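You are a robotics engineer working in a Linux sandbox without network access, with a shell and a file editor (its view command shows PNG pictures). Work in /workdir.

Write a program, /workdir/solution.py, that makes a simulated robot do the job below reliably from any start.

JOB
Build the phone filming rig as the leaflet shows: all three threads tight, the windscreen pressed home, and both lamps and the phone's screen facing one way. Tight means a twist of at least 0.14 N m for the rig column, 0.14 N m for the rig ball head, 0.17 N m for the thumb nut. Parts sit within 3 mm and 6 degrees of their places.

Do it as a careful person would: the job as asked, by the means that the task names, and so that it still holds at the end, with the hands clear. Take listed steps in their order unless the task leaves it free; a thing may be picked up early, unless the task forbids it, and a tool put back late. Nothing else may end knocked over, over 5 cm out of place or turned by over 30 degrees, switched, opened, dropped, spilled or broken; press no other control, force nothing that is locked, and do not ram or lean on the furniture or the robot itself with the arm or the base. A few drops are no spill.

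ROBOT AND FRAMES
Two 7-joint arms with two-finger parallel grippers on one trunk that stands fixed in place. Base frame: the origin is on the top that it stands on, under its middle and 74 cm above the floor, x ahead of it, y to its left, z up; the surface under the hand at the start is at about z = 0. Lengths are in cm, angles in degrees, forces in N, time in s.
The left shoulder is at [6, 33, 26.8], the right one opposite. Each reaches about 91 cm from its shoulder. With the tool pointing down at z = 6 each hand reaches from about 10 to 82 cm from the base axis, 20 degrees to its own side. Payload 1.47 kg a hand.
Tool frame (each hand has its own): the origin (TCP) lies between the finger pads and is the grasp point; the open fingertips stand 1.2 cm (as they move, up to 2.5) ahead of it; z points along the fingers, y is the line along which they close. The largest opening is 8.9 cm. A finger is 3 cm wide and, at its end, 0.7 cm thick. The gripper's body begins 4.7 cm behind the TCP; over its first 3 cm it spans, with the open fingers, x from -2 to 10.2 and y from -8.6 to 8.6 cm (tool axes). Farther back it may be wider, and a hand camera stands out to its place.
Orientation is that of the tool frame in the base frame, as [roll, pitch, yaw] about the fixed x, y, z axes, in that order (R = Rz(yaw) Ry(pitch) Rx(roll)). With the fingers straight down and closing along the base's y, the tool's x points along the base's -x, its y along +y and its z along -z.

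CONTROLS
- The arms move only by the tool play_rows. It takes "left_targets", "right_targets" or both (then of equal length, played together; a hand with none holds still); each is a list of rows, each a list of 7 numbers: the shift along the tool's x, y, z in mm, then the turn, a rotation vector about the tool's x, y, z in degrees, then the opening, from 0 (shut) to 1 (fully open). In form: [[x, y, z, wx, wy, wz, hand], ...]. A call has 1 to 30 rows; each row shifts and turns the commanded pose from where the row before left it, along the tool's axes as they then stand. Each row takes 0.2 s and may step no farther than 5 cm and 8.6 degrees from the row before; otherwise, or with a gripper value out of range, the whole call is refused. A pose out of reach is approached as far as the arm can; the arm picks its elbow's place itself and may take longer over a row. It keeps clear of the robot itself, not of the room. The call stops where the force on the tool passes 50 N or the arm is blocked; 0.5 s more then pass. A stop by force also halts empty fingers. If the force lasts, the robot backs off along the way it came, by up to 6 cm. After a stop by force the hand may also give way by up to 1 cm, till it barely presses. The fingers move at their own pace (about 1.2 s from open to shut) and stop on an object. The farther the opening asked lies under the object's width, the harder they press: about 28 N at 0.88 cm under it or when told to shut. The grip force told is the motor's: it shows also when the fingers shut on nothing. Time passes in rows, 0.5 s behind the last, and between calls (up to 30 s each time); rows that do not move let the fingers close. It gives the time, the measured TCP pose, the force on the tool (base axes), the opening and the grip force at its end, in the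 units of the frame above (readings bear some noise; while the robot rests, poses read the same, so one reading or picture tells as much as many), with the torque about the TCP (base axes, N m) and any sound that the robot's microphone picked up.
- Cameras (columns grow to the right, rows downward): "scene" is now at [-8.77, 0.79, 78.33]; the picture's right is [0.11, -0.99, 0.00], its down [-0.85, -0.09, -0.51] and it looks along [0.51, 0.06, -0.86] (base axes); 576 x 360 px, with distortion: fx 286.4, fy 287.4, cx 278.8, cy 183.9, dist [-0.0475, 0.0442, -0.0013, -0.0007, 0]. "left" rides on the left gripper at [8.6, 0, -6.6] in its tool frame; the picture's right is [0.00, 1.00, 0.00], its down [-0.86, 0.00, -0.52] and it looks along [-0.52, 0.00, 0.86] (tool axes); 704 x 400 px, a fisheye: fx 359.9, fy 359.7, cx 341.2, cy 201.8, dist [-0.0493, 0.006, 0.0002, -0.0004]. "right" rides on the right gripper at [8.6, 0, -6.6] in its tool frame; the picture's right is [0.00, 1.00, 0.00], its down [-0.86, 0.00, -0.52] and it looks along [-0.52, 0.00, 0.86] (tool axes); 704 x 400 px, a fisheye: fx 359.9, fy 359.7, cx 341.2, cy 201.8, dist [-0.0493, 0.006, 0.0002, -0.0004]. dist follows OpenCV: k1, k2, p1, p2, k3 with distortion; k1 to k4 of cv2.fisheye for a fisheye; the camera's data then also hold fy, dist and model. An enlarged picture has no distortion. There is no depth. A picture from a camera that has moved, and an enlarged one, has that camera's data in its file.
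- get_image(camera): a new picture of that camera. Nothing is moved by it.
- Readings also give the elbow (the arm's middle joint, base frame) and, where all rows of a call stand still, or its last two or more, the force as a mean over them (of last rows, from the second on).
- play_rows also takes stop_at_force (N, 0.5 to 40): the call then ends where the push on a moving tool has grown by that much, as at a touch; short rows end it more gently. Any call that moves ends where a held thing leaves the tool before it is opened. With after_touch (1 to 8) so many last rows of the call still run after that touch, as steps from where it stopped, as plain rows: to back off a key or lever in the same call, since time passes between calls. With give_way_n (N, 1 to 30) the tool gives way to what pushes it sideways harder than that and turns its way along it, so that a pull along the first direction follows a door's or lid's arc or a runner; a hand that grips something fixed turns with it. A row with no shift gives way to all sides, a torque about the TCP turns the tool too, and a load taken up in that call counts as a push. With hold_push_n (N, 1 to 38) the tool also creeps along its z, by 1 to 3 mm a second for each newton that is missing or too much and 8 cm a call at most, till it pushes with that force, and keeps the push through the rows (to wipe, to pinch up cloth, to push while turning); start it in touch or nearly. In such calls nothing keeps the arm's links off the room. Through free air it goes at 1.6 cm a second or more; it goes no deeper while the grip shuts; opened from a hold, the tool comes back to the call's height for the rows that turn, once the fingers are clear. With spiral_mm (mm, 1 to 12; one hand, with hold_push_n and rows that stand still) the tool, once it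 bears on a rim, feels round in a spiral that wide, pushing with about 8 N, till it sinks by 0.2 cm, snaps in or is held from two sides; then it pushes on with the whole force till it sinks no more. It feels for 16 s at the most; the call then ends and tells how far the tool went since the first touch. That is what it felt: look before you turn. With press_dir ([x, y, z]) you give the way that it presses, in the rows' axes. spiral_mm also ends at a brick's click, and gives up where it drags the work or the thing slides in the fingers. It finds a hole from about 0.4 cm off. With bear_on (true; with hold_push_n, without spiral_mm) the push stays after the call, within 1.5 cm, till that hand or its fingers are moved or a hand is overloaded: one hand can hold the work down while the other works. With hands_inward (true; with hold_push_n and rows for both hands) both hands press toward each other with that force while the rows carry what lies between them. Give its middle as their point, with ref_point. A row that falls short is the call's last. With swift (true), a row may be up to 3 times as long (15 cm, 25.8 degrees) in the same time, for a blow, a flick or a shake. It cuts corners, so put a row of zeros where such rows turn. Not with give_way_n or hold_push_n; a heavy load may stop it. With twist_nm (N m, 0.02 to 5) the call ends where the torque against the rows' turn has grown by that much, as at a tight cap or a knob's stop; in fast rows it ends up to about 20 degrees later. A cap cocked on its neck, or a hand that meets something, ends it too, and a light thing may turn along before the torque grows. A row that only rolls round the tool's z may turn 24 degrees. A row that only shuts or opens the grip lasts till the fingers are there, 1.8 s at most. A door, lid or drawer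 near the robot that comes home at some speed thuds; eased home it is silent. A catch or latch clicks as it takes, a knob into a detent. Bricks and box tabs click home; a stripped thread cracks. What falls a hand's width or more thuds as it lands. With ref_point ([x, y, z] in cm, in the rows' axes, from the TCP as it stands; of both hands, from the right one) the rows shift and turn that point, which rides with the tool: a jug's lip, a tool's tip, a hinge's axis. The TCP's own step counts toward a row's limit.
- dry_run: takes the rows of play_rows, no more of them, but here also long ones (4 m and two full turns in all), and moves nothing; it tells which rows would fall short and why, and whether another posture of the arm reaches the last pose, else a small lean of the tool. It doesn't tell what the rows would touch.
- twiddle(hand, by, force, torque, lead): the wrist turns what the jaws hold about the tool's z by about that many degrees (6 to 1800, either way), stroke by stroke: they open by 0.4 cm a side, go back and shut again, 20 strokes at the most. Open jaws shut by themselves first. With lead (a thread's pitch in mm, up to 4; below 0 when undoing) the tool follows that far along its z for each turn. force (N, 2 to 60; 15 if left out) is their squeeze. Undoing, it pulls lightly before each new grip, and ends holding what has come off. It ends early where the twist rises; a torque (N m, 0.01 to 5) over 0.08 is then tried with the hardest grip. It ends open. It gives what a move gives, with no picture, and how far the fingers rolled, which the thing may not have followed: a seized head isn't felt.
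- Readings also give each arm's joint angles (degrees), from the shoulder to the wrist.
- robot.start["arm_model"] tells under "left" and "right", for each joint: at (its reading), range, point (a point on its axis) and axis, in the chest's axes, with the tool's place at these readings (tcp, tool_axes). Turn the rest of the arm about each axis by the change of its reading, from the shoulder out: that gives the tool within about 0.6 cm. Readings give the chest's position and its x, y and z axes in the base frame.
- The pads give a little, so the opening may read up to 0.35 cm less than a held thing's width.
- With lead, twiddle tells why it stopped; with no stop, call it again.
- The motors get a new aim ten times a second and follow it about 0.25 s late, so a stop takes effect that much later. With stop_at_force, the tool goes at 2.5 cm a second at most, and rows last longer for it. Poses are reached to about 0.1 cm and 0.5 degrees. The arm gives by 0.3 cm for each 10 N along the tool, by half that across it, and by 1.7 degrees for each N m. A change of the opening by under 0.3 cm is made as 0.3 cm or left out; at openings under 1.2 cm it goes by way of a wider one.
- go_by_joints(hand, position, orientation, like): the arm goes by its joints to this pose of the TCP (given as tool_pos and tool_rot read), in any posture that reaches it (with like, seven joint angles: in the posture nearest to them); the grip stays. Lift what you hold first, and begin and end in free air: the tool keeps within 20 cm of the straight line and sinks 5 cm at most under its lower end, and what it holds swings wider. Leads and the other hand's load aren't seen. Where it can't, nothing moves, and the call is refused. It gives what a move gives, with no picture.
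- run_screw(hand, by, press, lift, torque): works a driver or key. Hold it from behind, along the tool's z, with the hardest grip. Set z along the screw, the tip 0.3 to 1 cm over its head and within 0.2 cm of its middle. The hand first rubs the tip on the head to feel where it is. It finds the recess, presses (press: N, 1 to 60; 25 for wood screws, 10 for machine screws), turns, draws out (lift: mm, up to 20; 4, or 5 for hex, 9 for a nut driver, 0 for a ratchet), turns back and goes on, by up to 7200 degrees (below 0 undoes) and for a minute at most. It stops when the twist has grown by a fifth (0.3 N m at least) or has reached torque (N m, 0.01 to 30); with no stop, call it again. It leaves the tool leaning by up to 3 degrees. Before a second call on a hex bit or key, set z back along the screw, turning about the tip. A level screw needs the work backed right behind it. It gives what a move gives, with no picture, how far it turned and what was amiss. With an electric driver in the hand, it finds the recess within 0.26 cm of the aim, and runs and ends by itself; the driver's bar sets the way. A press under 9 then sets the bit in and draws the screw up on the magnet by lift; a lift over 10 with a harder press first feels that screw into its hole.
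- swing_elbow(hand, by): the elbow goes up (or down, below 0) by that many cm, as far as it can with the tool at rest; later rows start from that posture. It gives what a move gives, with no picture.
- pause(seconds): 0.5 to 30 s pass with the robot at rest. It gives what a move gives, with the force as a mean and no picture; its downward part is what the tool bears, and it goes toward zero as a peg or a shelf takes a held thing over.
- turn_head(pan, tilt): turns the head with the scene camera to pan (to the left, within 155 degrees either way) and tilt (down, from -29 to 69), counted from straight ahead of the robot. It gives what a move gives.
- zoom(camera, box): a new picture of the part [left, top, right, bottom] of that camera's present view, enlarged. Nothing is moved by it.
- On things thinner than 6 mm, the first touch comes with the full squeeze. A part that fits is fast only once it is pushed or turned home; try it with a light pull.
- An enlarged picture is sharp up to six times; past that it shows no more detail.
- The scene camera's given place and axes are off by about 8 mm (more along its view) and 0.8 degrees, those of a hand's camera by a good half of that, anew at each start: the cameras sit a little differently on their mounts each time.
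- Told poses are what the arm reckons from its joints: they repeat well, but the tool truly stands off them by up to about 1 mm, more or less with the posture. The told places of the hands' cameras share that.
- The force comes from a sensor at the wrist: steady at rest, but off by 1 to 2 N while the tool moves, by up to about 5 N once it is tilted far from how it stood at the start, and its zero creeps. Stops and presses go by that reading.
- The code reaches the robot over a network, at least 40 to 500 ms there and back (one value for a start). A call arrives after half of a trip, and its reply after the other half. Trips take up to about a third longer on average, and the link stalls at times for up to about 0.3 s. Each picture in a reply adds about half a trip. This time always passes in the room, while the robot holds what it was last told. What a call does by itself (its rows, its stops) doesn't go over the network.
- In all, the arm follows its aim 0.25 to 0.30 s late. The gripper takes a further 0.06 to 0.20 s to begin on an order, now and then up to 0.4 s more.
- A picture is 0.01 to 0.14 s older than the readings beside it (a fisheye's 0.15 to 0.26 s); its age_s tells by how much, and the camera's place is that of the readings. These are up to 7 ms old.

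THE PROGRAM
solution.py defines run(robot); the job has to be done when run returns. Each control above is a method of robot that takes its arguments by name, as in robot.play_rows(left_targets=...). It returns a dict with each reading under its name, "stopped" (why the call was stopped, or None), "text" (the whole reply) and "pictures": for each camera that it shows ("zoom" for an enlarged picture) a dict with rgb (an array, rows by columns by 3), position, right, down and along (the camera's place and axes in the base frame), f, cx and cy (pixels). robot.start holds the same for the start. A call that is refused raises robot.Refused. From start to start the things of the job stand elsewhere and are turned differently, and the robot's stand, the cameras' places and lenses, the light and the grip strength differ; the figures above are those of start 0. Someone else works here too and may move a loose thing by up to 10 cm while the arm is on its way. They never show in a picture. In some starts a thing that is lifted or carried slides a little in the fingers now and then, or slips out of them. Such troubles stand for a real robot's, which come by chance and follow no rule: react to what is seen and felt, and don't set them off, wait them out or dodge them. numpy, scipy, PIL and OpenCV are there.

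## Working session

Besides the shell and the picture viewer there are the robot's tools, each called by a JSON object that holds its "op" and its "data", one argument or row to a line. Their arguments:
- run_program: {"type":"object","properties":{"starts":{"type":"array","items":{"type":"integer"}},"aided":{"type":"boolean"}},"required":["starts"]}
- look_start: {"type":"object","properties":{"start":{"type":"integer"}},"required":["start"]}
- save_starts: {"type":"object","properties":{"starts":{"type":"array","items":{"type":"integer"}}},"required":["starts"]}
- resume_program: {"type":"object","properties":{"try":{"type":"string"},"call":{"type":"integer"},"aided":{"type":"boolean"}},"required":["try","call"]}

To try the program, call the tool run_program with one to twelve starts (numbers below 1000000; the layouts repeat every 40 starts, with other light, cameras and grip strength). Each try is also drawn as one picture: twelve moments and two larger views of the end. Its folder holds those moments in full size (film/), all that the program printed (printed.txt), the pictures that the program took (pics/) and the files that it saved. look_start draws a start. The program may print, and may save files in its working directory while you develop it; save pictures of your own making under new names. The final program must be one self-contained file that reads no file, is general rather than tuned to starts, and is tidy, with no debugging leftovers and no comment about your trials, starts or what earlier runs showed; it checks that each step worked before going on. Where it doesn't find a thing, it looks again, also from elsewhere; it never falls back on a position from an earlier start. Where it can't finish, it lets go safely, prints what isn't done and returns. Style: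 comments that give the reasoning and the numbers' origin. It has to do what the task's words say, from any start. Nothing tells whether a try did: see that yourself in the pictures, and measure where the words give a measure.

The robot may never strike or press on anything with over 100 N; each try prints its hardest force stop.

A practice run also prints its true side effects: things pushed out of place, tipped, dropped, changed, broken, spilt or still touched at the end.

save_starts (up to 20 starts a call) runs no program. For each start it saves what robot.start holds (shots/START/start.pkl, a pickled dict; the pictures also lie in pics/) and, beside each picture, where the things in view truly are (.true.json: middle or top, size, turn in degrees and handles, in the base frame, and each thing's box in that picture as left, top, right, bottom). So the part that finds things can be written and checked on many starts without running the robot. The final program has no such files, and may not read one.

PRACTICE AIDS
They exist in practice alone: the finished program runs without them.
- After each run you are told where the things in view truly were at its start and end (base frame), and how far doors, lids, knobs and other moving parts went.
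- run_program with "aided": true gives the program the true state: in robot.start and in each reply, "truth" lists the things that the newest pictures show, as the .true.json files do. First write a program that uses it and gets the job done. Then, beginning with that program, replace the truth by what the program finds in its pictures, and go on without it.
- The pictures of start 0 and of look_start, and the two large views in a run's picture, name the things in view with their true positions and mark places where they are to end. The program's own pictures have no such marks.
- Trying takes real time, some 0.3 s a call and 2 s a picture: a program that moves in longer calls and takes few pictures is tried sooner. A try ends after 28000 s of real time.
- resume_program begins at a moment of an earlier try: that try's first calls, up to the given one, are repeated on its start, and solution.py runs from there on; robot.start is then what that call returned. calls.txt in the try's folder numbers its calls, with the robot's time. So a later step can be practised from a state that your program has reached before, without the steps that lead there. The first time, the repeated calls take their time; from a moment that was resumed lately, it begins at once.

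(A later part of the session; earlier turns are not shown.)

```bash
cd /workdir && cat src/20_fit.py
```

```text
# ---------------------------------------------------------------- measuring a pose in a picture

class Body:
    """A shape at a pose."""

    def __init__(self, shape, T):
        self.shape, self.T = shape, T

    def middle(self):
        return apply(self.T, self.shape.middle)

    def cloud(self):
        return apply(self.T, self.shape.cloud())

    def yaw_for(self, cm):
        """The turn about the vertical that moves the body's rim by so many cm."""
        return math.degrees(cm / np.linalg.norm((self.cloud() - self.middle())[:, :2], axis=1).max())

    def reversed(self):
        """Its pose when turned end for end on the table."""
        return pose(self.middle()) @ turn("z", 180) @ pose(-self.middle()) @ self.T

    def flipped(self, axis):
        """Its pose after half a turn about one of its own axes."""
        return self.T @ pose(self.shape.middle) @ turn(axis, 180) @ pose(-self.shape.middle)


def joined(bodies):
    """Several bodies as one, at the first one's pose."""
    T = bodies[0].T
    return Body(Shape(*[(colour, apply(inv(T) @ b.T, c)) for b in bodies
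                        for colour, c in zip(b.shape.colours, b.shape.corners)]), T)


def move_along(bodies, change):
    for body in bodies:
        body.T = change @ body.T


class View:
    """An enlarged picture, which has no distortion.  `mount` corrects the camera's told pose."""

    def __init__(self, picture, mount, gripper=None):
        axes = np.column_stack([picture[k] for k in ("right", "down", "along")])
        self.told = pose(picture["position"], Rotation.from_matrix(axes).as_matrix())
        self.T = self.told @ mount
        self.f, self.centre = picture["f"], np.array([picture["cx"], picture["cy"]])
        self.smooth = cv2.GaussianBlur(picture["rgb"].astype(np.float32), (0, 0), 0.8)
        self.size = np.array(self.smooth.shape[1::-1])
        self.gripper = gripper

    @property
    def eye(self):
        return self.T[:3, 3]

    def project(self, points):
        c = (points - self.eye) @ self.T[:3, :3]
        return c[..., :2] / np.maximum(c[..., 2:], 1e-3) * self.f + self.centre

    def rays(self, uv):
        c = (uv - self.centre) / self.f
        return unit(np.concatenate([c, np.ones(c.shape[:-1] + (1,))], -1)) @ self.T[:3, :3].T

    def at_height(self, uv, z):
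        rays = self.rays(np.asarray(uv, float))
        return self.eye + rays * (z - self.eye[2]) / np.minimum(rays[..., 2:], -1e-3)

    def inside(self, uv, margin=0):
        return ((uv >= margin) & (uv < self.size - 1 - margin)).all(-1)

    def scale(self, point):
        """Pixels to the cm at a point."""
        return self.f / max((point - self.eye) @ self.T[:3, 2], 1.0)

    def cast(self, uv, bodies):
        """For each pixel: the distance to the nearest body, its index (-1 for none) and its piece."""
        rays = self.rays(uv)
        depth, which, piece = np.full(len(uv), np.inf), np.full(len(uv), -1), np.full(len(uv), -1)
        for i, body in enumerate(bodies):
            to = body.middle() - self.eye
            if not (to @ to - np.maximum(rays @ to, 0) ** 2 < body.shape.radius ** 2).any():
                continue
            d, k = body.shape.cast(apply(inv(body.T), self.eye), rays @ body.T[:3, :3])
            nearer = d < depth - 1e-4
            depth[nearer], which[nearer], piece[nearer] = d[nearer], i, k[nearer]
        return depth, which, piece


class Edges:
    """A body's visible edges in a view, and how strongly the picture shows an edge across each."""

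    STEP = 0.5  # pixels between two samples across an edge

    def __init__(self, view, body, others, reach):
        self.view, shape = view, body.shape
        scale = view.scale(body.middle())
        gap = max(5.0 / scale, 0.08)
        points, along, owner, rim = shape.contour(apply(inv(body.T), view.eye), gap, True)
        world = apply(body.T, points)
        uv = view.project(world)
        keep = view.inside(uv, 4)
        points, along, owner, rim, world, uv = (a[keep] for a in (points, along, owner, rim, world, uv))
        tangent = unit(view.project(apply(body.T, points + 0.01 * along)) - uv)
        normal = tangent[:, ::-1] * [1, -1]

        # A ray on either side of an edge tells whether it is hidden, and what it stands out against.
        scene = [body] + list(others) + ([view.gripper] if view.gripper else [])
        depth, which, piece = (a.reshape(2, -1) for a in
                               view.cast(np.concatenate([uv - normal, uv + normal]), scene))
        own = (which == 0) & (piece == owner)
        outer, n = np.where(own[1] & ~own[0], 0, 1), np.arange(len(uv))
        normal = normal * (2 * outer - 1)[:, None]
        behind = depth[outer, n] - np.linalg.norm(world - view.eye, axis=1)
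        colour = np.array([shape.colours[k] for k in owner], dtype=object)
        against = np.array([scene[i].shape.colours[k] if i >= 0 else "table"
                            for i, k in zip(which[outer, n], piece[outer, n])], dtype=object)
        alike = colour == against
        keep = (np.where(rim, own[0] != own[1], own.all(0)) & (behind > -0.15) & (against != "gripper")
                & ~(rim & alike & (behind < 0.3)) & (colour != "screen"))
        self.points, self.uv, self.normal = points[keep], uv[keep], normal[keep]
        self.colour, self.owner = colour[keep], owner[keep]
        # Edges between faces of one colour show only by their shading, if at all.
        self.sure = ~alike[keep]
        self.weight = np.where(self.sure, 1.0, 0.3)

        half = int(max(reach * scale, 3) / self.STEP) + 4
        self.offsets = np.arange(-half, half + 1) * self.STEP
        self.tolerance = max(1.2, shape.accuracy * scale)  # pixels
        self.strength = np.zeros((len(self.uv), len(self.offsets)), np.float32)
        if len(self.uv):
            self._read(tangent[keep], against[keep])

    def _read(self, tangent, against):
        across = self.uv[:, None] + self.offsets[:, None] * self.normal[:, None]
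        profile = sum(cv2.remap(self.view.smooth, (across + s * tangent[:, None]).astype(np.float32), None,
                                cv2.INTER_LINEAR, borderMode=cv2.BORDER_REPLICATE) for s in (-2, 0, 2)) / 3
        step = np.zeros_like(profile)
        step[:, 2:-2] = profile[:, 4:] - profile[:, :-4]
        self.slope = np.linalg.norm(step, axis=2)
        level = profile.mean(2)
        contrast = self.slope / (level + 25)  # relative, so that it holds in any light
        # Black plastic is darker than whatever else there is.
        dark = (self.colour == "black").astype(float) - (against == "black")
        contrast *= np.where(dark[:, None] * step.sum(2) < 0, 0.25, 1.0)
        peak = np.zeros(contrast.shape, bool)
        peak[:, 1:-1] = (self.slope[:, 1:-1] >= self.slope[:, :-2]) & (self.slope[:, 1:-1] > self.slope[:, 2:])
        # Grain and soft shadows stay under a contrast of 0.05; from 0.25 on an edge is plain.
        self.strength = (peak * np.clip((contrast - 0.05) / 0.2, 0, 1) ** 0.5).astype(np.float32)

    def misfit(self, T):
        """How far the edges move across themselves when the body takes this pose."""
        return ((self.view.project(apply(T, self.points)) - self.uv) * self.normal).sum(1)

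    def nearest(self, at, width):
        """Place and strength of the picture's edge that best explains each offset."""
        gain = self.strength * np.exp(-0.5 * ((self.offsets - at[:, None]) / width) ** 2)
        k = gain.argmax(1).clip(1, len(self.offsets) - 2)
        n = np.arange(len(k))
        if not len(k):
            return at, at
        a, b, c = (self.slope[n, k + d] for d in (-1, 0, 1))
        top = np.clip(0.5 * (a - c) / np.minimum(a - 2 * b + c, -1e-6), -1, 1)
        return self.offsets[k] + top * self.STEP, self.strength[n, k]


def jacobian(function, n):
    return np.stack([(function(1e-4 * e) - function(-1e-4 * e)) / 2e-4 for e in np.eye(n)], 1)


class Fit:
    """The pose of a body that puts its edges on those in some views.

    It may leave its present pose by about `sigma`: three shifts (cm) and three turns (degrees) in
    the axes of `frame`.  `quality` is the share of the outline that the pictures then confirm, and
    `newest` that share for the last picture alone.
    """

    def __init__(self, views, body, others, frame, sigma):
        self.start, self.frame = body.T, frame
        self.sigma = np.concatenate([sigma[:3], np.radians(sigma[3:])])
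        moved, x = Body(body.shape, body.T), np.zeros(6)
        size = np.linalg.norm(body.middle() - frame[:3, 3]) + body.shape.radius
        reach = min(2.2 * math.hypot(self.sigma[:3].max(), self.sigma[3:].max() * size), 2.0)
        for stage, r in enumerate((reach, max(reach / 4, 0.12), 0.08)):
            self.edges = [Edges(v, moved, others, r) for v in views]
            self.count = sum(e.sure.sum() for e in self.edges)
            if self.count < 12:
                self.T, self.quality, self.newest, self.spread = body.T, 0.0, 0.0, self.sigma
                return
            base = x
            J = np.concatenate([jacobian(lambda d: e.misfit(self._pose(base + d)), 6) for e in self.edges])
            if stage < 2:
                x = base + self._search(J, base, 1.0 if stage == 0 else 0.3)
            x = self._polish(J, base, x)
            moved.T = self._pose(x)
        self.T, self.moved = moved.T, x * self.sigma

    def _pose(self, x):
        return self.frame @ twist_pose(x * self.sigma) @ inv(self.frame) @ self.start

    def _split(self, values):
        return zip(self.edges, np.split(values, np.cumsum([len(e.uv) for e in self.edges])[:-1], axis=-1))

    def _search(self, J, base, spread):
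        """Cross-entropy search, first on blurred edges, so that a wrong edge nearby is no trap."""
        rng = np.random.default_rng(0)
        mean, cov = np.zeros(6), np.eye(6) * spread ** 2
        for _ in range(6):
            tries = rng.multivariate_normal(mean, cov, 500)
            tries[0], tries[1] = mean, 0
            score = -0.003 * ((base + tries) ** 2).sum(1) * self.count
            for e, at in self._split(tries @ J.T):
                if not len(e.uv):
                    continue
                width = max(0.3 * at.std(0).mean(), e.tolerance) / e.STEP
                blurred = e.strength.copy()
                for d in range(1, min(int(2 * width) + 1, blurred.shape[1])):
                    fade = math.exp(-0.5 * (d / width) ** 2)
                    np.maximum(blurred[:, d:], fade * e.strength[:, :-d], out=blurred[:, d:])
                    np.maximum(blurred[:, :-d], fade * e.strength[:, d:], out=blurred[:, :-d])
                blurred[:, [0, -1]] = 0
                k = ((at - e.offsets[0]) / e.STEP).round().astype(int).clip(0, blurred.shape[1] - 1)
                score += blurred[np.arange(len(e.uv)), k] @ e.weight
            best = tries[np.argsort(-score)[:30]]
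            mean, cov = best.mean(0), 1.3 * np.cov(best.T) + 1e-8 * np.eye(6)
        return best[0]

    def _polish(self, J, base, x):
        """Gauss-Newton steps toward the nearest edges."""
        for width in (3, 2, 1.5, 1, 1):
            miss, weight, good = [], [], []
            for e, at in self._split(J @ (x - base)):
                place, strength = e.nearest(at, width * e.tolerance)
                r = (place - at) / e.tolerance
                miss.append(place - at)
                # Neighbouring samples share their errors: each counts as if 1.5 tolerances off.
                weight.append(e.weight * strength / (1 + (r / width) ** 2) ** 2 / (1.5 * e.tolerance) ** 2)
                good.append((np.minimum(2 * strength, 1) * (abs(r) < 1.5))[e.sure])
            miss, weight = np.concatenate(miss), np.concatenate(weight)
            H = J.T @ (J * weight[:, None]) + np.eye(6)
            x = x + np.linalg.solve(H, J.T @ (weight * miss) - x)
        self.quality = float(np.concatenate(good).mean())
        self.newest = float(good[-1].mean()) if len(good[-1]) >= 12 else self.quality
        self.spread = np.sqrt(np.diag(np.linalg.inv(H))) * self.sigma
        return x
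```

```bash
cd /workdir && cat src/30_arm.py
```

```text
# ---------------------------------------------------------------- the arms

FULL_WIDTH = 8.9
ROW_UNITS = np.repeat([10, 180 / np.pi], 3)  # rows are in mm and degrees
PARKED = np.radians([-50, -40, 0, 110, 0, 70, 0])
CAMERA = pose((8.65, 0, -6.62), turn("y", -31.15)[:3, :3] @ turn("z", 90)[:3, :3])  # in the tool's frame
# The post that carries the head, as balls (x, y, z, radius): foot, bracket and pole.
POST = np.array([[0, 0, 3, 6], [0, 0, 10, 7]] + [[-1, 0, z, 3.5] for z in range(18, 84, 6)], float)
ARM_TO_ARM = 5.5  # the robot refuses to bring one arm nearer than this to the other


class Trouble(Exception):
    """A step did not work out.  It may be tried again, after a look round the point `where`."""

    def __init__(self, what, where=None):
        super().__init__(what)
        self.where = where


class NoWay(Trouble):
    """The arm can't get to a pose."""


def fingertip(width):
    """How far the fingertips stand ahead of the TCP: they swing on links 5.47 cm long."""
    return math.sqrt(5.47 ** 2 - (3.5 - (FULL_WIDTH - width) / 2) ** 2) - 3.0


def gripper_boxes(width):
    """The gripper as boxes (low and high corner) in the tool's frame.  The first four are the fingers."""
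    tip, y = fingertip(width), width / 2
    finger = [[(-1.6, y, tip - 4), (1.6, y + 0.7, tip)], [(-1.6, y, tip - 4.2), (1.6, y + 1.35, tip - 0.9)],
              [(-1.4, y, tip - 6), (1.4, y + 2.2, tip - 3.8)], [(-0.7, y, -8.6), (0.7, 0.4 * width + 5.2, -3.2)]]
    sides = [b for lo, hi in finger for b in ([lo, hi], [(lo[0], -hi[1], lo[2]), (hi[0], -lo[1], hi[2])])]
    body = [[(-2.7, -5.1, -9), (2.9, 5.1, -4.6)], [(-3.8, -5.3, -18), (3.8, 5.3, -9)],
            [(-5.7, -2, -12), (-3, 2, -8.2)], [(7.2, -1.4, -10), (11, 1.4, -6.4)], [(3, -0.6, -13), (8, 0.6, -8.5)]]
    return np.array(sides + body, float)


def gripper_body(T, width):
    """The fingers, a little enlarged, for what they hide in a picture."""
    grown = gripper_boxes(width)[:9] + [[-0.08] * 3, [0.08] * 3]
    return Body(Shape(*[("gripper", box(*b.T)) for b in grown]), T)


def box_distance(points, boxes):
    """Signed distances, points by boxes."""
    d = np.maximum(boxes[:, 0] - points[:, None], points[:, None] - boxes[:, 1])
    return np.linalg.norm(np.maximum(d, 0), axis=2) + np.minimum(d.max(2), 0)


def box_floor(T, boxes):
    """The height of each box's lowest corner."""
    return T[2, 3] + np.minimum(boxes[:, 0] * T[2, :3], boxes[:, 1] * T[2, :3]).sum(1)


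class Arm:
    """One arm's kinematics, from the model that the robot tells.  Joint angles are in radians here."""

    def __init__(self, start, side):
        model, chest = start["arm_model"][side], pose(start["chest position"], np.array(start["chest axes"]).T)
        self.zero, (self.low, self.high) = np.radians(model["at"]), np.radians(model["range"]).T
        self.points, self.axes = apply(chest, model["point"]), unit(model["axis"]) @ chest[:3, :3].T
        self.tool = chest @ pose(model["tcp"], Rotation.from_matrix(np.array(model["tool_axes"]).T).as_matrix())
        self.cross = np.array([np.cross(np.eye(3), a) for a in self.axes])
        self.shoulder = self.points[0]
        # The room round the arm's foot that the robot keeps the hands out of, and its plugs, as balls (x, y, z, radius).
        self.foot = (np.array([[1.5, 0, 0, 7], [1.5, 0, 5.2, 7], [1.5, 0, 10.5, 5.7], [0, 0, 16, 6], [-6.5, 0, 4.5, 5]])
                     + [*self.shoulder[:2], 0, 0])
        self.roll_sense = np.sign(self.axes[6] @ self.tool[:3, 2])  # the last joint's, about the tool's z

    def forward(self, q):
        """For rows of joint angles: the tool's poses, and a point on and the direction of each axis."""
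        R, t = np.tile(np.eye(3), (len(q), 1, 1)), np.zeros((len(q), 3))
        points, axes = np.empty((2, len(q), 7, 3))
        for j, K in enumerate(self.cross):
            points[:, j], axes[:, j] = R @ self.points[j] + t, R @ self.axes[j]
            d = (q[:, j] - self.zero[j])[:, None, None]
            R = R @ (np.eye(3) + np.sin(d) * K + (1 - np.cos(d)) * (K @ K))
            t = points[:, j] - R @ self.points[j]
        T = np.tile(np.eye(4), (len(q), 1, 1))
        T[:, :3, :3], T[:, :3, 3] = R, t
        return T @ self.tool, points, axes

    def descend(self, goals, q, steps=30):
        """Damped least squares from these postures, with the elbow drawn upward; also which arrived."""
        low, high = self.low + 0.08, self.high - 0.08
        low[3] = 0.5  # not quite stretched
        for i in range(steps):
            T, points, axes = self.forward(q)
            error = np.hstack([(goals[:, :3, 3] - T[:, :3, 3]) / 30,
                               Rotation.from_matrix(goals[:, :3, :3] @ T[:, :3, :3].transpose(0, 2, 1)).as_rotvec()])
            J = np.concatenate([np.cross(axes, T[:, None, :3, 3] - points) / 30, axes], 2).transpose(0, 2, 1)
            pull = -q * [0, 0, 0.3, 0, 0.03, 0, 0] * (i < steps - 6)
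            solved = np.linalg.solve(J @ J.transpose(0, 2, 1) + 1e-3 * np.eye(6), error[..., None] - J @ pull[..., None])
            d = (J.transpose(0, 2, 1) @ solved)[..., 0] + pull
            q = np.clip(q + d * np.minimum(1, 0.5 / abs(d).max(1, keepdims=True).clip(1e-9)), low, high)
        return q, np.linalg.norm(error, axis=1) < 2e-3

    def strain(self, q):
        """Grows as a posture nears a joint's limit, a stretched arm, a hanging elbow or a wrist that is bent back."""
        room = np.minimum(q - self.low, self.high - q)
        return ((np.maximum(0.6 - room, 0) ** 2).sum(-1) * 6 + 3 * np.maximum(0.9 - q[..., 3], 0) ** 2
                + abs(q[..., 2]) + 0.15 * abs(q[..., 4]) + np.maximum(0.25 - q[..., 5], 0) + 0.05 * abs(q[..., 6]))

    def solve(self, goals, near=None):
        """The best posture for each pose, and its strain (inf where the pose is out of reach)."""
        goals = np.array(goals)
        wrists = [(0, 70)] if (goals[:, 2, 2] < -0.9).all() else [(0, 70), (80, 60), (-80, 60), (0, -10)]
        seeds = np.radians([[0, -10, 0, 100, a, b, c] for a, b in wrists for c in (-120, 0, 120)])
        q = np.tile(seeds, (len(goals), 1, 1))
        to_wrist = goals[:, :3, 3] - 22 * goals[:, :3, 2] - self.shoulder
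        q[..., 0] = (np.arctan2(to_wrist[:, 1], to_wrist[:, 0]) * self.axes[0, 2])[:, None]
        q, arrived = self.descend(np.repeat(goals, len(seeds), 0), q.reshape(-1, 7))
        cost = np.where(arrived, self.strain(q), np.inf)
        if near is not None:
            cost = cost + 0.1 * abs(q - near).max(1)
        best = cost.reshape(len(goals), -1).argmin(1) + len(seeds) * np.arange(len(goals))
        return q[best], cost[best]

    def balls(self, q):
        """The arm as balls (x, y, z, radius): 1 for the shoulder, 4 upper arm, 5 forearm, 3 wrist."""
        T, points, axes = (a[0] for a in self.forward(q[None]))
        shoulder, elbow, wrist = points[1], points[3], points[5]
        flange = T[:3, 3] - 19 * T[:3, 2]
        bend = wrist + axes[4] * ((elbow - wrist) @ axes[4])  # the forearm is cranked at the elbow
        return np.array([[*shoulder, 8]] + [[*(shoulder + (elbow - shoulder) * s), 7.5] for s in (0.25, 0.5, 0.75, 1)]
                        + [[*(bend + (wrist - bend) * s), r] for s, r in ((0, 7), (0.25, 6), (0.5, 5.5), (0.75, 6), (1, 6.5))]
                        + [[*flange, 4.5], [*(flange - 6 * T[:3, 2]), 5], [*((flange + wrist) / 2), 5]])


def ball_gap(a, b):
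    return (np.linalg.norm(a[:, None, :3] - b[:, :3], axis=2) - a[:, None, 3] - b[:, 3]).min()


def ball_box_gap(balls, T, boxes):
    return (box_distance(apply(inv(T), balls[:, :3]), boxes).min(1) - balls[:, 3]).min()


class Room:
    """What an arm has to keep clear of: points on the things, balls for the rest of the robot, and a floor."""

    def __init__(self, arm, bodies, balls, floor):
        self.clouds = [(b.middle(), b.shape.radius, b.cloud()) for b in bodies]
        self.arm, self.balls, self.floor = arm, balls, floor

    def near(self, centre, radius):
        found = [c for m, r, c in self.clouds if np.linalg.norm(m - centre) < r + radius]
        points = np.concatenate(found) if found else np.empty((0, 3))
        return points[((points - centre) ** 2).sum(1) < radius ** 2]

    def box_gap(self, T, boxes, limit=5.0):
        """Least distance from boxes in the frame T to the things and the robot, up to a limit."""
        lo, hi = boxes[:, 0].min(0), boxes[:, 1].max(0)
        back = inv(T)
        points = apply(back, self.near(apply(T, (lo + hi) / 2), np.linalg.norm(hi - lo) / 2 + limit))
        points = points[((points > lo - limit) & (points < hi + limit)).all(1)]
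        gap = ball_box_gap(np.concatenate([self.balls, self.arm.foot]), T, boxes)
        return min(limit, gap, box_distance(points, boxes).min() if len(points) else limit)

    def hand_gap(self, T, width):
        """The gripper's clearance.  Only the fingers may come close to the table."""
        boxes = gripper_boxes(width)
        return min(self.box_gap(T, boxes), box_floor(T, boxes[4:]).min())

    def load_gap(self, body):
        return self.box_gap(body.T, np.array([[c.min(0), c.max(0)] for c in body.shape.corners]))

    def arm_gap(self, q, T, width):
        """The arm's clearance from the things, the table, the rest of the robot and itself."""
        balls = self.arm.balls(q)
        gap = min(ball_gap(balls[1:], self.balls), ball_gap(balls[8:], np.concatenate([self.arm.foot, balls[:2]])) + 1,
                  ball_box_gap(balls[:5], T, gripper_boxes(width)), (balls[:, 2] - balls[:, 3]).min())
        for *centre, radius in balls[1:]:
            points = self.near(np.array(centre), radius + 5)
            if len(points):
                gap = min(gap, np.linalg.norm(points - centre, axis=1).min() - radius)
        return gap


class Router:
    """Finds a hand's way from one posture to another, as legs that are straight in joint space."""

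    SWEEP = np.array([70, 70, 50, 60, 35, 35, 18])  # how many cm the hand moves at most for a radian of each joint

    def __init__(self, hand):
        self.hand, self.arm, self.room = hand, hand.arm, hand.room()
        self.refused = []  # the legs that the robot would not go
        self.end_gaps, self.checked = {}, {}

    def leg_is_free(self, a, b, margin):
        """Whether a leg keeps a margin, or as much of it as the route's ends allow."""
        if any(np.allclose(leg, (a, b), atol=0.02) for leg in self.refused):
            return False
        key = frozenset((a.tobytes(), b.tobytes())), margin
        if key not in self.checked:
            n = int(abs(b - a) @ self.SWEEP / min(margin + 1, 4)) + 2
            first, last = (self.end_gaps.get(q.tobytes(), np.inf) - 0.3 for q in (a, b))
            self.checked[key] = all(self.hand.gap_at(self.room, a + (b - a) * i / n)
                                    >= min(margin, first + 0.3 * i, last + 0.3 * (n - i))
                                    for i in np.random.default_rng(0).permutation(n + 1))
        return self.checked[key]

    def is_free(self, route, margin=0.7):
        return all(self.leg_is_free(a, b, margin) for a, b in itertools.pairwise(route))

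    def ways_out(self, q):
        """Ways from a posture into the open: upward or back along the tool, and on to a tucked one."""
        T = self.arm.forward(q[None])[0][0]
        aside = [shift(z=z - T[2, 3]) @ T for z in (24, 31, 38, 46) if z > T[2, 3] + 3] + [T @ shift(z=-8)]
        found, arrived = self.arm.descend(np.array(aside), np.tile(q, (len(aside), 1)))
        tucked = np.array([q[0], -0.7, 0, 1.7, 0, 0.85, q[6]])  # tool down, close in and about 50 cm up
        return [[q], [q, tucked]] + [[q, via] + more for via in found[arrived] for more in ([], [tucked])]

    def find(self, start, goal):
        self.end_gaps = {q.tobytes(): self.hand.gap_at(self.room, q) for q in (start, goal)}
        ways = self.ways_out(start), self.ways_out(goal)
        routes = sorted((out + back[::-1] for out, back in itertools.product(*ways)),
                        key=lambda r: sum(0.8 + abs(b - a).max() for a, b in itertools.pairwise(r)))
        for margin, route in itertools.product((3.0, 1.5, 0.7), routes):
            if self.is_free(route, margin):
                return route
        route = self.grow([[way for way in side if self.is_free(way)] for side in ways])
        for i in range(len(route) - 2, 0, -1):  # cuts the corners that it can
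            if self.is_free([route[i - 1], route[i + 1]], 1.5):
                del route[i]
        return route

    def grow(self, ways):
        """For tight places: adds random steps to the ways from both ends till two of them can be joined."""
        rng = np.random.default_rng(len(self.refused))
        for i in range(1500):
            mine, theirs = ways[i % 2], ways[1 - i % 2]
            way = mine[rng.integers(len(mine))]
            T = self.arm.forward(way[-1][None])[0][0]
            aim = shift(*rng.normal([3, 0, 3], 6)) @ T @ twist_pose(rng.normal(0, [0, 0, 0, 0.2, 0.2, 0.6]))
            (q,), _ = self.arm.descend(aim[None], way[-1][None], 6)
            if self.hand.gap_at(self.room, q) > 0.7 and self.is_free([way[-1], q]):
                mine.append(way + [q])
                nearest = min(theirs, key=lambda w: abs(w[-1] - q) @ self.SWEEP)
                route = (mine[-1] + nearest[::-1])[::-1 if i % 2 else 1]
                if self.is_free(route):
                    return route
        raise NoWay("there is no free way for the arm")


class Hand:
    """One arm with its gripper and camera."""

    def __init__(self, job, side):
        self.job, self.side, self.arm = job, side, Arm(job.robot.start, side)
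        self.opening = 1.0
        self.held = None  # the part in the fingers
        self.hold = None  # its pose in the tool's frame
        self.grip = self.origin = None  # how and where it was taken
        self.depth_error = None  # what the camera gets wrong about its distance
        self.table_colour = None
        self.mount = np.eye(4)  # how the camera truly sits against its told pose
        self.lens = job.robot.start["pictures"][side]
        # The tool's pose is followed row by row and renewed with each picture, since a picture's
        # told pose is steadier than the readings.  `bias` is what the readings differ from it by.
        self.bias = np.zeros(3)
        self.T = self.told()

    def reading(self, name):
        return self.job.readings[f"{self.side}_{name}"]

    def told(self):
        return pose(self.bias + self.reading("tool_pos"),
                    Rotation.from_euler("xyz", self.reading("tool_rot"), degrees=True).as_matrix())

    @property
    def q(self):
        return np.radians(self.reading("joint angles"))

    @property
    def width(self):
        return self.reading("width")

    @property
    def force(self):
        return np.array(self.reading("ft_force"))

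    def room(self, without=(), planning=False):
        """All that this hand has to avoid.  A plan counts on the other arm being parked by then."""
        other = self.job.other(self)
        q = PARKED if planning else other.q
        T = other.arm.forward(q[None])[0][0]
        hand = [[*apply(T, p), r] for p, r in (((0, 0, -2), 7), ((0, 0, -9), 11))]
        bodies = [b for b in self.job.bodies() if b is not self.held and b not in without]
        balls = np.concatenate([other.arm.balls(q), hand]) + [0, 0, 0, ARM_TO_ARM]
        return Room(self.arm, bodies, np.concatenate([POST, other.arm.foot, balls]), self.job.floor)

    def command(self, name, expected=None, **arguments):
        """Calls a control that moves the tool, and keeps track of the tool and its load."""
        reply = self.job.call(name, **arguments)
        self.T = self.told()
        if expected is not None and not reply["stopped"]:
            distance, angle = apart(self.T, expected)
            if distance < 0.25 and angle < 0.6:
                self.T = expected
        part = self.held
        if part:
            part.T = self.T @ self.hold
            if reply["stopped"]:
                self.rest(1.5 if "left the tool" in reply["stopped"] else 0.5)  # empty fingers need 1.2 s to shut
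            if not part.lost and not self.grip.holds(self.width):
                part.lost = True
                if self.width < 0.15:  # else it still hangs in them, in some other way
                    self.held = None
                raise Trouble(f"the {part.name} slipped", part.middle())
        return reply

    # -- straight moves

    def play(self, rows, **options):
        """Plays rows, thirty to a call, and gives the last reply."""
        for i in range(0, len(rows), 30):
            chunk, expected = np.array(rows[i:i + 30], float), self.T
            for row in chunk:
                expected = expected @ twist_pose(row / ROW_UNITS)
            options[self.side + "_targets"] = [row + [self.opening] for row in chunk.tolist()]
            reply = self.command("play_rows", None if "hold_push_n" in options else expected, **options)
            if reply["stopped"]:
                break
        return reply

    def rows_to(self, goal, step):
        """Rows of at most `step` cm along a straight line, with a gentle beginning and end."""
        distance, angle = apart(self.T, goal)
        n = max(1, math.ceil(max(distance / step, angle / 7.0)))
        shares = np.ones(n) if n < 3 or step < 1 else np.concatenate([[0.35, 0.7], np.ones(n - 2), [0.65, 0.3]])
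        whole = pose_twist(inv(self.T) @ goal)
        poses = [twist_pose(whole * s) for s in np.concatenate([[0], np.cumsum(shares) / shares.sum()])]
        return [pose_twist(inv(a) @ b) * ROW_UNITS for a, b in zip(poses, poses[1:])]

    def slide(self, goal, step=2.0, **options):
        """Moves straight to a pose; whether it went all the way."""
        return not self.play(self.rows_to(goal, step), **options)["stopped"]

    def go(self, goal, step=2.0):
        if not self.slide(goal, step):
            raise Trouble("the arm was stopped on its way")

    def approach(self, goal, step, force):
        """Feels its way straight to a pose, if the robot says that it can; whether nothing was in the way."""
        row = [*pose_twist(inv(self.T) @ goal) * ROW_UNITS, self.opening]
        if "fall short" in self.job.call("dry_run", **{self.side + "_targets": [row]})["text"]:
            raise NoWay("the arm can't go straight on")
        return self.slide(goal, step, stop_at_force=force)

    def set_width(self, width):
        self.opening = float(np.clip(width / FULL_WIDTH, 0, 1))
        self.play(np.zeros((1, 6)))

    def rest(self, seconds=0.5):
        """Waits, and gives the mean force."""
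        self.job.call("pause", seconds=seconds)
        return self.force

    # -- long moves

    def gap_at(self, room, q, T=None):
        T = self.arm.forward(q[None])[0][0] if T is None else T
        width = max(self.width, self.opening * FULL_WIDTH)
        gaps = [room.hand_gap(T, width), room.arm_gap(q, T, width), T[2, 3] - 3 - room.floor]
        if self.held:
            load = Body(self.held.shape, T @ self.hold)
            gaps += [room.load_gap(load), apply(load.T, load.shape.all_corners)[:, 2].min()]
        return min(gaps)

    def travel(self, goal, like=None):
        """Goes to a pose by the joints, around whatever is in the way, if possible in a posture like the one given."""
        (q,), (arrived,) = ([None], [False]) if like is None else self.arm.descend(goal[None], like[None], 12)
        if not arrived:
            (q,), (strain,) = self.arm.solve([goal], self.q)
            if not np.isfinite(strain):
                raise NoWay("a pose is out of reach")
        router = Router(self)
        if self.gap_at(router.room, q) < 0.3:
            raise NoWay("a pose is too close to something")
        for _ in range(4):
            route = router.find(self.q, q)
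            for a, b in itertools.pairwise(route):
                if not self._leg(a, b, goal if b is route[-1] else None):
                    router.refused += [(a, b), (self.q, b)]
                    break
            else:
                return
        raise NoWay("the robot refuses every way")

    def go_to_first(self, poses):
        """Travels to the first of these poses that can be reached with room to spare; whether there was one."""
        room = self.room()
        for T, q, strain in zip(poses, *self.arm.solve(poses, self.q)):
            if strain < 4 and self.gap_at(room, q) > 1.5:
                try:
                    self.travel(T, q)
                    return True
                except NoWay:
                    pass
        return False

    def _leg(self, a, b, goal=None):
        """One straight way in joint space, in pieces short enough that the robot takes no other; whether it went.

        Where the wrist is nearly straight, the robot refuses long pieces of a way that it goes in short ones.
        """
        length = abs((b - a) / [1.2, 1.2, 1.2, 1.4, 1.4, 1.4, 7]).max()
        if length < 1:
            T = self.arm.forward(b[None])[0][0] if goal is None else goal
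            try:
                reply = self.command("go_by_joints", hand=self.side, position=(T[:3, 3] - self.bias).tolist(),
                                     orientation=Rotation.from_matrix(T[:3, :3]).as_euler("xyz", degrees=True).tolist(),
                                     like=np.degrees(b).tolist())
            except self.job.robot.Refused:
                if length < 0.1:
                    return False
            else:
                if reply["stopped"]:
                    raise Trouble("the arm was stopped on its way")
                return True
        return self._leg(a, (a + b) / 2) and self._leg((a + b) / 2, b, goal)

    @property
    def parked(self):
        return abs(self.q - PARKED)[:6].max() < 0.2

    def park(self):
        """Draws the arm in, high and turned to its own side, out of the other's way."""
        if not self.parked:
            q = np.append(PARKED[:6], np.clip(self.q[6], -1.5, 1.5))
            self.travel(self.arm.forward(q[None])[0][0], q)

    def claim_room(self):
        """Has the other arm parked.  If this one is in its way, it makes way first."""
        try:
            self.job.other(self).park()
        except NoWay:
            self.park()
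            self.job.other(self).park()

    # -- pictures

    def look(self, points, margin=1.0):
        """An enlarged picture that takes in these points and `margin` cm around them."""
        c = apply(inv(self.T @ CAMERA @ self.mount), np.atleast_2d(points))
        angle = np.arctan2(np.hypot(c[:, 0], c[:, 1]), c[:, 2])
        bent = angle * (1 + self.lens["dist"][0] * angle ** 2)  # the fisheye's leading term
        uv = unit(c[:, :2]) * bent[:, None] * self.lens["f"] + [self.lens["cx"], self.lens["cy"]]
        pad = margin * self.lens["f"] / np.linalg.norm(c, axis=1).min()
        return self.zoom((uv.min(0) + uv.max(0)) / 2, (uv.max(0) - uv.min(0)).max() / 2 + pad)

    def zoom(self, centre, half):
        """The enlarged picture is always a square, also where the box has to be cut to fit the view."""
        size = np.array(self.lens["rgb"].shape[1::-1], float)
        half = float(np.clip(half, size[0] / 12, 0.38 * size[0]))
        centre = np.clip(centre, [half, 20], size - [half, 20])
        reach = np.array([half, min(half, centre[1], size[1] - centre[1])])
        self.rest()  # the picture is up to a quarter of a second old
        picture = self.job.call("zoom", camera=self.side, box=np.concatenate([centre - reach, centre + reach]).tolist())
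        view = View(picture["pictures"]["zoom"], self.mount)
        self.T = view.told @ inv(CAMERA)
        self.bias += 0.3 * (self.T - self.told())[:3, 3]
        if self.held:
            self.held.T = self.T @ self.hold
        view.gripper = gripper_body(self.T, self.width)
        return view

    def look_down(self, eyes):
        """A wide picture straight down from the first of these places that the camera can reach, or None.

        Comes with the robot's balls, which hide some of the table in it.
        """
        self.claim_room()
        poses = [pose(eye) @ turn("z", heading(eye - self.arm.shoulder) + swing - 90) @ DOWN @ inv(CAMERA)
                 for eye in np.array(eyes, float) for swing in (0, 60, -60)]
        if not self.go_to_first(poses):
            return None
        view = self.zoom([self.lens["cx"], self.lens["cy"]], 250)
        return view, np.concatenate([POST] + [b for hand in self.job.hands for b in (hand.arm.foot, hand.arm.balls(hand.q)[:10])])
```

```bash
cd /workdir && cat src/35_find.py src/40_calib.py
```

```text
# ---------------------------------------------------------------- finding things on the table

# Colours against the table's, so that they hold in any light: the ranges of log brightness,
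# log red over green and log blue over green, as read off the parts in pictures.
COLOURS = {
    "table": ((-0.7, 0.7), (-0.04, 0.04), (-0.045, 0.045)),
    "black": ((-9, -0.65), (-0.2, 0.1), (-0.15, 0.3)),
    "screen": ((-9, -0.5), (-0.2, 0.7), (-1.0, 0.3)),
    "steel": ((-0.9, 9), (-0.2, 0.02), (0.04, 0.3)),
    "white": ((-0.7, 9), (-0.15, 0.02), (0.025, 0.25)),
    "paper": ((-0.7, 9), (-0.07, 0.0), (0.04, 0.12)),
    "panel": ((-0.8, 0.3), (-0.03, 0.07), (-0.25, 0.02)),
    "wood": ((-1.1, 0.3), (0.04, 0.2), (-0.3, -0.04)),
    "brass": ((-1.5, 9), (-0.05, 0.22), (-1.2, -0.18)),
    "orange": ((-2, 9), (0.22, 0.7), (-1.5, -0.25)),
    "red": ((-9, 9), (0.6, 9), (-0.3, 0.3)),
    "blue": ((-9, 9), (-9, -0.2), (0.4, 9)),
    "teal": ((-9, 9), (-9, -0.3), (-0.2, 0.3)),
}
COLOUR_INDEX = {name: i for i, name in enumerate(COLOURS)}
CELL = 0.5
# All of the table that the arms reach, as a grid of points.
GRID = np.stack(np.meshgrid(np.arange(-15, 90, CELL), np.arange(-80, 80, CELL), indexing="ij"), -1)


def colour_measures(rgb):
    red, green, blue = np.moveaxis(np.log(rgb + 4), -1, 0)  # the 4 keeps the grain in black from counting as a colour
    return np.stack([green, red - green, blue - green])


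def table_colour(views):
    """The middle colour right in front of the robot, where the table fills most of what the gripper leaves free."""
    points, pixels = np.array([[x, y, 0] for x in range(14, 46) for y in range(-25, 26)], float), []
    for view in views:
        uv = view.project(points)
        u, v = uv[view.inside(uv) & (view.cast(uv, [view.gripper])[1] < 0)].astype(int).T
        pixels.append(view.smooth[v, u])
    return np.median(colour_measures(np.concatenate(pixels)), 1)


def rests(shape, spins):
    """The poses in which a shape can lie on the table, but for its yaw.  The upright one is first."""
    planes, found = ConvexHull(shape.all_corners).equations, []
    for down in (-UP, [0, 1, 0], [0, -1, 0], [1, 0, 0], [-1, 0, 0], UP):
        for _ in range(3):  # it settles on the face of its hull that lies under its centroid
            slope = np.maximum(planes[:, :3] @ down, 1e-9)
            down = planes[(-(planes[:, :3] @ shape.centroid + planes[:, 3]) / slope).argmin(), :3]
        if all((spin[:3, :3] @ down) @ -T[2, :3] < 0.95 for T in found for spin in spins):
            T = pose(R=Rotation.align_vectors([-UP], [down])[0].as_matrix())
            found.append(shift(*-apply(T, shape.middle)[:2], -apply(T, shape.all_corners)[:, 2].min()) @ T)
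    return found


class Sighting:
    """A wide view, with how well each pixel suits each colour, and which pixels show the robot."""

    STRIDE = 6  # masks are made on every sixth pixel

    def __init__(self, view, table, balls):
        self.view = view
        measures = colour_measures(view.smooth) - table[:, None, None]
        self.suits = np.empty(measures.shape[1:] + (len(COLOURS),), np.uint8)
        for i, ranges in enumerate(COLOURS.values()):
            inside = [np.minimum(m - low, high - m) / soft for m, (low, high), soft in zip(measures, ranges, (0.2, 0.025, 0.03))]
            self.suits[..., i] = 255 * np.clip(0.5 + np.minimum.reduce(inside), 0, 1)
        self.uv = np.stack(np.meshgrid(*[np.arange(0.0, n, self.STRIDE) for n in view.size]), -1)
        self.casts = {}
        to = balls[:, :3] - view.eye
        along = view.rays(self.uv) @ to.T
        self.robot = (((to ** 2).sum(1) - np.maximum(along, 0) ** 2 < balls[:, 3] ** 2).any(-1)
                      | np.isfinite(self.cast(view.gripper)[0]))

    def cast(self, body):
        """A body's depth and colour at each pixel."""
        key = id(body.shape), body.T.tobytes()
        if key not in self.casts:
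            depth, _, piece = (a.reshape(self.uv.shape[:2]) for a in self.view.cast(self.uv.reshape(-1, 2), [body]))
            self.casts[key] = depth, np.array([COLOUR_INDEX.get(c, 0) for c in body.shape.colours], np.uint8)[piece]
        return self.casts[key]

    def backdrop(self, known):
        """For each pixel: how far off a new thing would show in it, and the colour that it has if there is none.

        Only the table, wood and black plastic are plain enough for that, and not at their outlines.
        """
        depth, colour = np.where(self.robot, 0, np.inf), np.zeros(self.robot.shape, np.uint8)
        for d, c in map(self.cast, known):
            depth, colour = np.minimum(d, depth), np.where(d < depth, c, colour)
        around = np.ones((3, 3), np.uint8)
        plain = (np.isin(colour, [COLOUR_INDEX[c] for c in ("table", "wood", "black")])
                 & (cv2.erode(colour, around) == cv2.dilate(colour, around)))
        return np.where(plain, cv2.erode(depth, around), 0), colour

    def read(self, points, backdrop):
        """The colours' shares at these points, the backdrop's in the table's stead; and which points are in sight."""
        uv = self.view.project(points)
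        u, v = np.moveaxis(uv.clip(0, self.view.size - 1).round().astype(int), -1, 0)
        depth, colour = (a[v // self.STRIDE, u // self.STRIDE] for a in backdrop)
        valid = self.view.inside(uv) & (np.linalg.norm(points - self.view.eye, axis=-1) < depth + 0.5)
        suits = self.suits[v, u]
        suits[..., 0] = self.suits[v, u, colour]
        return suits * (valid[..., None] / np.float32(255)), valid


class Chart:
    """What some sightings show beside the known things.

    `unlikely` marks down the grid points as places for a new thing, by 1 for those off the table.
    `mistaken` are poses that a closer look has not borne out.
    """

    HEIGHT = 17  # up to the bar on the rig; what is higher adds nothing

    def __init__(self, sightings, known, unlikely=0, mistaken=()):
        self.sightings, self.known, self.unlikely, self.mistaken = sightings, known, np.float32(unlikely), mistaken
        self.backdrops = [s.backdrop(known) for s in sightings]
        self.layers = {}

    def layer(self, z):
        """At a height: each colour's mean share, and how free a point is.  It is free if any view sees table through it."""
        if z in self.layers:
            return self.layers[z]
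        points = np.dstack([GRID, np.full(GRID.shape[:2], z)])
        total, free, count = 0, 0, 0
        for sighting, backdrop in zip(self.sightings, self.backdrops):
            suits, valid = sighting.read(points, backdrop)
            total, free, count = total + suits, np.maximum(free, suits[..., 0]), count + valid
        mean = total / np.maximum(count, 1).astype(np.float32)[..., None]
        mean[count == 0, 0] = 0.4  # what no view shows is more likely table than not
        self.layers[z] = np.moveaxis(mean - mean[..., :1], -1, 0).copy(), np.where(count, free, 0.5).astype(np.float32)
        return self.layers[z]

    def probes(self, body):
        """Points of a body as seen from above, with their colours and weights, and points all round it."""
        rng = np.random.default_rng(0)
        cloud, found = body.cloud(), []
        for x, y in ((0, 0), (25, 0), (-25, 0), (0, 25), (0, -25)):
            eye = np.array([x, y, 50.0])
            rays = unit(cloud[rng.integers(len(cloud), size=200)] + rng.normal(0, 0.3, (200, 3)) - eye)
            depth, piece = body.shape.cast(apply(inv(body.T), eye), rays @ body.T[:3, :3])
            found += [(eye + r * (d + 0.15), body.shape.colours[k]) for r, d, k in zip(rays, depth, piece) if k >= 0]
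        inner = []
        for colour in sorted({c for _, c in found}):  # a big patch of colour tells little more than a small one
            points = np.array([p for p, c in found if c == colour and p[2] < self.HEIGHT]).reshape(-1, 3)
            inner += [(p, COLOUR_INDEX[colour]) for p in rng.permutation(points)[:int(1.2 * len(points) ** 0.5)]]
        outline = apply(body.T, body.shape.all_corners)[:, :2]
        outline = outline[ConvexHull(outline).vertices]
        sides = np.roll(outline, -1, 0) - outline
        lengths = np.linalg.norm(sides, axis=1)
        at = np.linspace(0, lengths.sum(), 24, endpoint=False)
        k = np.searchsorted(lengths.cumsum(), at, "right")
        ring = outline[k] + unit(sides[k]) * (at - lengths.cumsum()[k] + lengths[k])[:, None] + unit(sides[k])[:, ::-1] * [0.8, -0.8]
        return inner, np.c_[ring, np.full(len(ring), cloud[:, 2].min() + min(np.ptp(cloud[:, 2]) / 2, 2))]

    def guesses(self, shape, rest, period, count):
        """The likeliest poses: the shape's colours inside it and bare table round it."""
        inner, ring = self.probes(Body(shape, rest))
        terms = ([(p, self.layer(round(p[2]))[0][c], 1 / len(inner)) for p, c in inner]
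                 + [(p, self.layer(round(p[2]))[1], 0.7 / len(ring)) for p in ring])
        step = min(15, math.degrees(1.2 / np.linalg.norm(ring[:, :2], axis=1).max()))  # the rim moves 1.2 cm
        (nx, ny), found = GRID.shape[:2], []
        for yaw in np.arange(0, period, step):
            score, R = np.zeros((nx, ny), np.float32) - self.unlikely, turn("z", yaw)
            for p, layer, weight in terms:
                i, j = (apply(R, p)[:2] / CELL).round().astype(int)
                score[max(-i, 0):nx - max(i, 0), max(-j, 0):ny - max(j, 0)] += \
                    np.float32(weight) * layer[max(i, 0):nx + min(i, 0), max(j, 0):ny + min(j, 0)]
            for _ in range(3):
                i, j = np.unravel_index(score.argmax(), score.shape)
                found.append((float(score[i, j]), shift(*GRID[i, j]) @ R @ rest))
                score[max(i - 6, 0):i + 7, max(j - 6, 0):j + 7] = -9
        best = []
        for score, T in sorted(found, key=lambda f: -f[0]):
            middle = apply(T, shape.middle)
            if len(best) < count and all(np.linalg.norm(apply(B, shape.middle) - middle) > 2
                                         or abs(wrap(apart(B, T)[1], period)) > 35 for _, B in best):
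                best.append((score, T))
        return best

    def shares(self, body):
        """For each sighting: the part of a body that it shows, and how well the colours there suit it."""
        cloud = body.cloud()[::max(len(body.shape.cloud()) // 300, 1)]
        colours = np.array([COLOUR_INDEX[c] for c in body.shape.colours])
        inner = cloud + 0.12 * (body.middle() - cloud)
        for sighting, backdrop in zip(self.sightings, self.backdrops):
            suits, valid = sighting.read(inner, backdrop)
            _, which, piece = sighting.view.cast(sighting.view.project(inner), [body])
            hit = np.nonzero(valid & (which == 0))[0]
            suits[:, COLOUR_INDEX["steel"]] += 0.7 * suits[:, 0]  # steel mirrors the table
            suits[:, COLOUR_INDEX["black"]] *= 1 - 0.6 * suits[:, 0]  # black in front of black proves little
            colour = colours[piece[hit]]
            weights = np.bincount(colour)[colour] ** -0.5  # the small patches of colour tell the most
            yield valid.mean(), np.average(suits[hit, colour], weights=weights) if len(hit) else 0.0

    def confirm(self, shape, T, askew=False):
        """Fits a guess to the edges.  Gives how well edges and colours bear it out (0 to 1, None if unseen), and the pose."""
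        body = Body(shape, T)
        shown = np.array([share for share, _ in self.shares(body)])
        distance = np.array([np.linalg.norm(s.view.eye - body.middle()) for s in self.sightings])
        use = [i for i in np.argsort(-shown / distance)[:4] if shown[i] > 0.5]
        if not use:
            return None, T
        sigma = [0.3, 0.3, 0.5, 7, 7, 7] if askew else [0.45, 0.45, 0.1, 0.5, 0.5, body.yaw_for(0.6)]
        fit = Fit([self.sightings[i].view for i in use], body, self.known, pose(body.middle()), sigma)
        colour = np.array([suits for _, suits in self.shares(Body(shape, fit.T))])[use].mean()
        if apply(fit.T, shape.all_corners)[:, 2].min() < -0.6:  # sunk into the table
            return 0.0, fit.T
        doubts = sum(np.linalg.norm(apply(fit.T - T, shape.middle)) < 1 and fit.T[:, 2] @ T[:, 2] > 0.95 for T in self.mistaken)
        # The smallest part shows some 15 edge points in each view.  Far fewer than that can match by chance.
        return fit.quality * min(colour, 1) * min(fit.count / 30, 1) * 0.8 ** doubts, fit.T

    def find(self, shape, poses, spins=1):
        """The best score and pose for a shape that lies in one of these ways, and is alike in `spins` yaws if upright."""
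        def better(best, T):
            score, T = self.confirm(shape, T)
            return (score, T) if score and score > best[0] else best

        best = 0.0, None
        for rest in poses:
            for _, T in self.guesses(shape, rest, 360 / spins if lean(rest) < 5 else 360, 5):
                if best[0] < 0.85:
                    best = better(best, T)
            if best[0] > 0.75:  # another thing does not get so far, but the same one end for end may
                break
        return better(best, Body(shape, best[1]).reversed()) if best[0] else best

    def tumble(self, shape, point):
        """The pose near a point in which the shape's silhouettes cover the most of its colours; by a random search."""
        rng, hull = np.random.default_rng(0), ConvexHull(shape.all_corners)
        faces = shape.all_corners[hull.simplices] - shape.middle
        areas = np.linalg.norm(np.cross(faces[:, 1] - faces[:, 0], faces[:, 2] - faces[:, 0]), axis=1)
        k = np.searchsorted(areas.cumsum() / areas.sum(), (np.arange(200) + 0.5) / 200)
        points, normals = (rng.dirichlet([1, 1, 1], len(k))[..., None] * faces[k]).sum(1), hull.equations[k, :3]
        colours = [COLOUR_INDEX[c] for c in set(shape.colours)]
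        middles, turns = point + rng.normal(0, 1.5, (600, 3)), Rotation.random(600, random_state=0)
        for step in np.geomspace(0.3 * shape.radius, 0.08, 22):
            R, cover = turns.as_matrix().transpose(0, 2, 1), 0
            world = middles[:, None] + points @ R
            for sighting, backdrop in zip(self.sightings, self.backdrops):
                suits = sighting.read(world, backdrop)[0]
                facing = abs((normals @ R * unit(middles - sighting.view.eye)[:, None]).sum(-1))
                gain = 2 * suits[..., colours].max(-1) * (1 - 0.6 * suits[..., 0]) - 1 + (suits.max(-1) == 0)
                cover += (gain * facing * (world[..., 2] > -0.3)).sum(1)
            best = np.argsort(-cover)[np.arange(600) % 100]
            spread = step * (np.arange(600) >= 100)[:, None]  # the best hundred stay as they are
            middles = middles[best] + spread * rng.normal(0, 0.6, (600, 3))
            turns = Rotation.from_rotvec(spread * rng.normal(0, 1.5 / shape.radius, (600, 3))) * turns[best]
        return pose(middles[0], turns[0].as_matrix()) @ shift(*-shape.middle)

    def find_askew(self, shape, poses):
        """The best score and pose for a shape that may lean on other things: the best fits are shaken and fitted anew."""
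        guesses = sorted((g for rest in poses for g in self.guesses(shape, rest, 360, 3)), key=lambda g: -g[0])
        body = Body(shape, self.tumble(shape, apply(guesses[0][1], shape.middle)))
        tries = [T for _, T in guesses[:20]] + [body.T, *map(body.flipped, "xyz")]  # silhouettes hardly tell these apart
        rng, found, middle = np.random.default_rng(0), [], pose(shape.middle)
        for shake in (1, 0.6, 0.3, 0):
            found = sorted(found + [self.confirm(shape, T, askew=True) for T in tries], key=lambda f: -(f[0] or 0))
            tries = [T @ middle @ twist_pose(rng.normal(0, shake * np.repeat([0.5, 0.2], 3))) @ inv(middle)
                     for _, T in found[:4] for _ in range(6)]
        return found[0][0] or 0.0, found[0][1]


def calibrate(hand, base, others):
    """Finds how the hand's camera sits on its mount, and with it the base's place.

    The base's disc is seen from two heights and three sides.  Only the true mount puts it at one
    and the same place, flat on the table, in all of these pictures.
    """
    middle = np.array([0, 0, 1.0])
    outward, seen = heading(base.T[:3, 3] - hand.arm.shoulder), []
    for x, y, z, yaw in ((0, 0, 24, -120), (0, 0, 24, 0), (0, 0, 24, 120), (0, 0, 13, 120), (0, 0, 13, 0),
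                         (0, 0, 13, -120), (-6, 6, 17, 0), (0, -6, 17, 0)):
        try:
            hand.travel(shift(*base.T[:2, 3], z) @ turn("z", outward) @ shift(x, y) @ turn("z", yaw) @ DOWN)
        except Trouble:
            continue
        view = hand.look(apply(base.T, base.shape.all_corners), 1.5)
        fit = Fit([view], base, others, base.T, [0.9, 0.9, 0.7, 1, 1, 0.001])
        if fit.quality > 0.6:
            T = inv(view.told) @ fit.T
            seen.append((view.told, apply(T, middle), T[:3, 2]))
    if len(seen) < 4:
        raise Trouble("the base can't be seen well enough")

    def misfit(x):
        # Each term over its spread: 0.3 mm and 0.3 degrees for a picture, 4 to 8 mm and 0.45 degrees for the mount.
        cameras = [(told @ twist_pose(x[:6]), point, normal) for told, point, normal in seen]
        return np.concatenate([(apply(T, point) - middle - [*x[6:], 0]) / 0.03 for T, point, _ in cameras]
                              + [(T[:3, :3] @ normal)[:2] / 0.005 for T, _, normal in cameras]
                              + [x[:3] / [0.4, 0.4, 0.8], x[3:6] / 0.008])

    x = least_squares(misfit, [0] * 6 + list(base.T[:2, 3]), loss="soft_l1", f_scale=2).x
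    hand.mount, base.T = twist_pose(x[:6]), shift(*x[6:])
    note("calibrated", hand.side, len(seen), x[:3], np.degrees(x[3:6]), x[6:], abs(misfit(x)).max())
```

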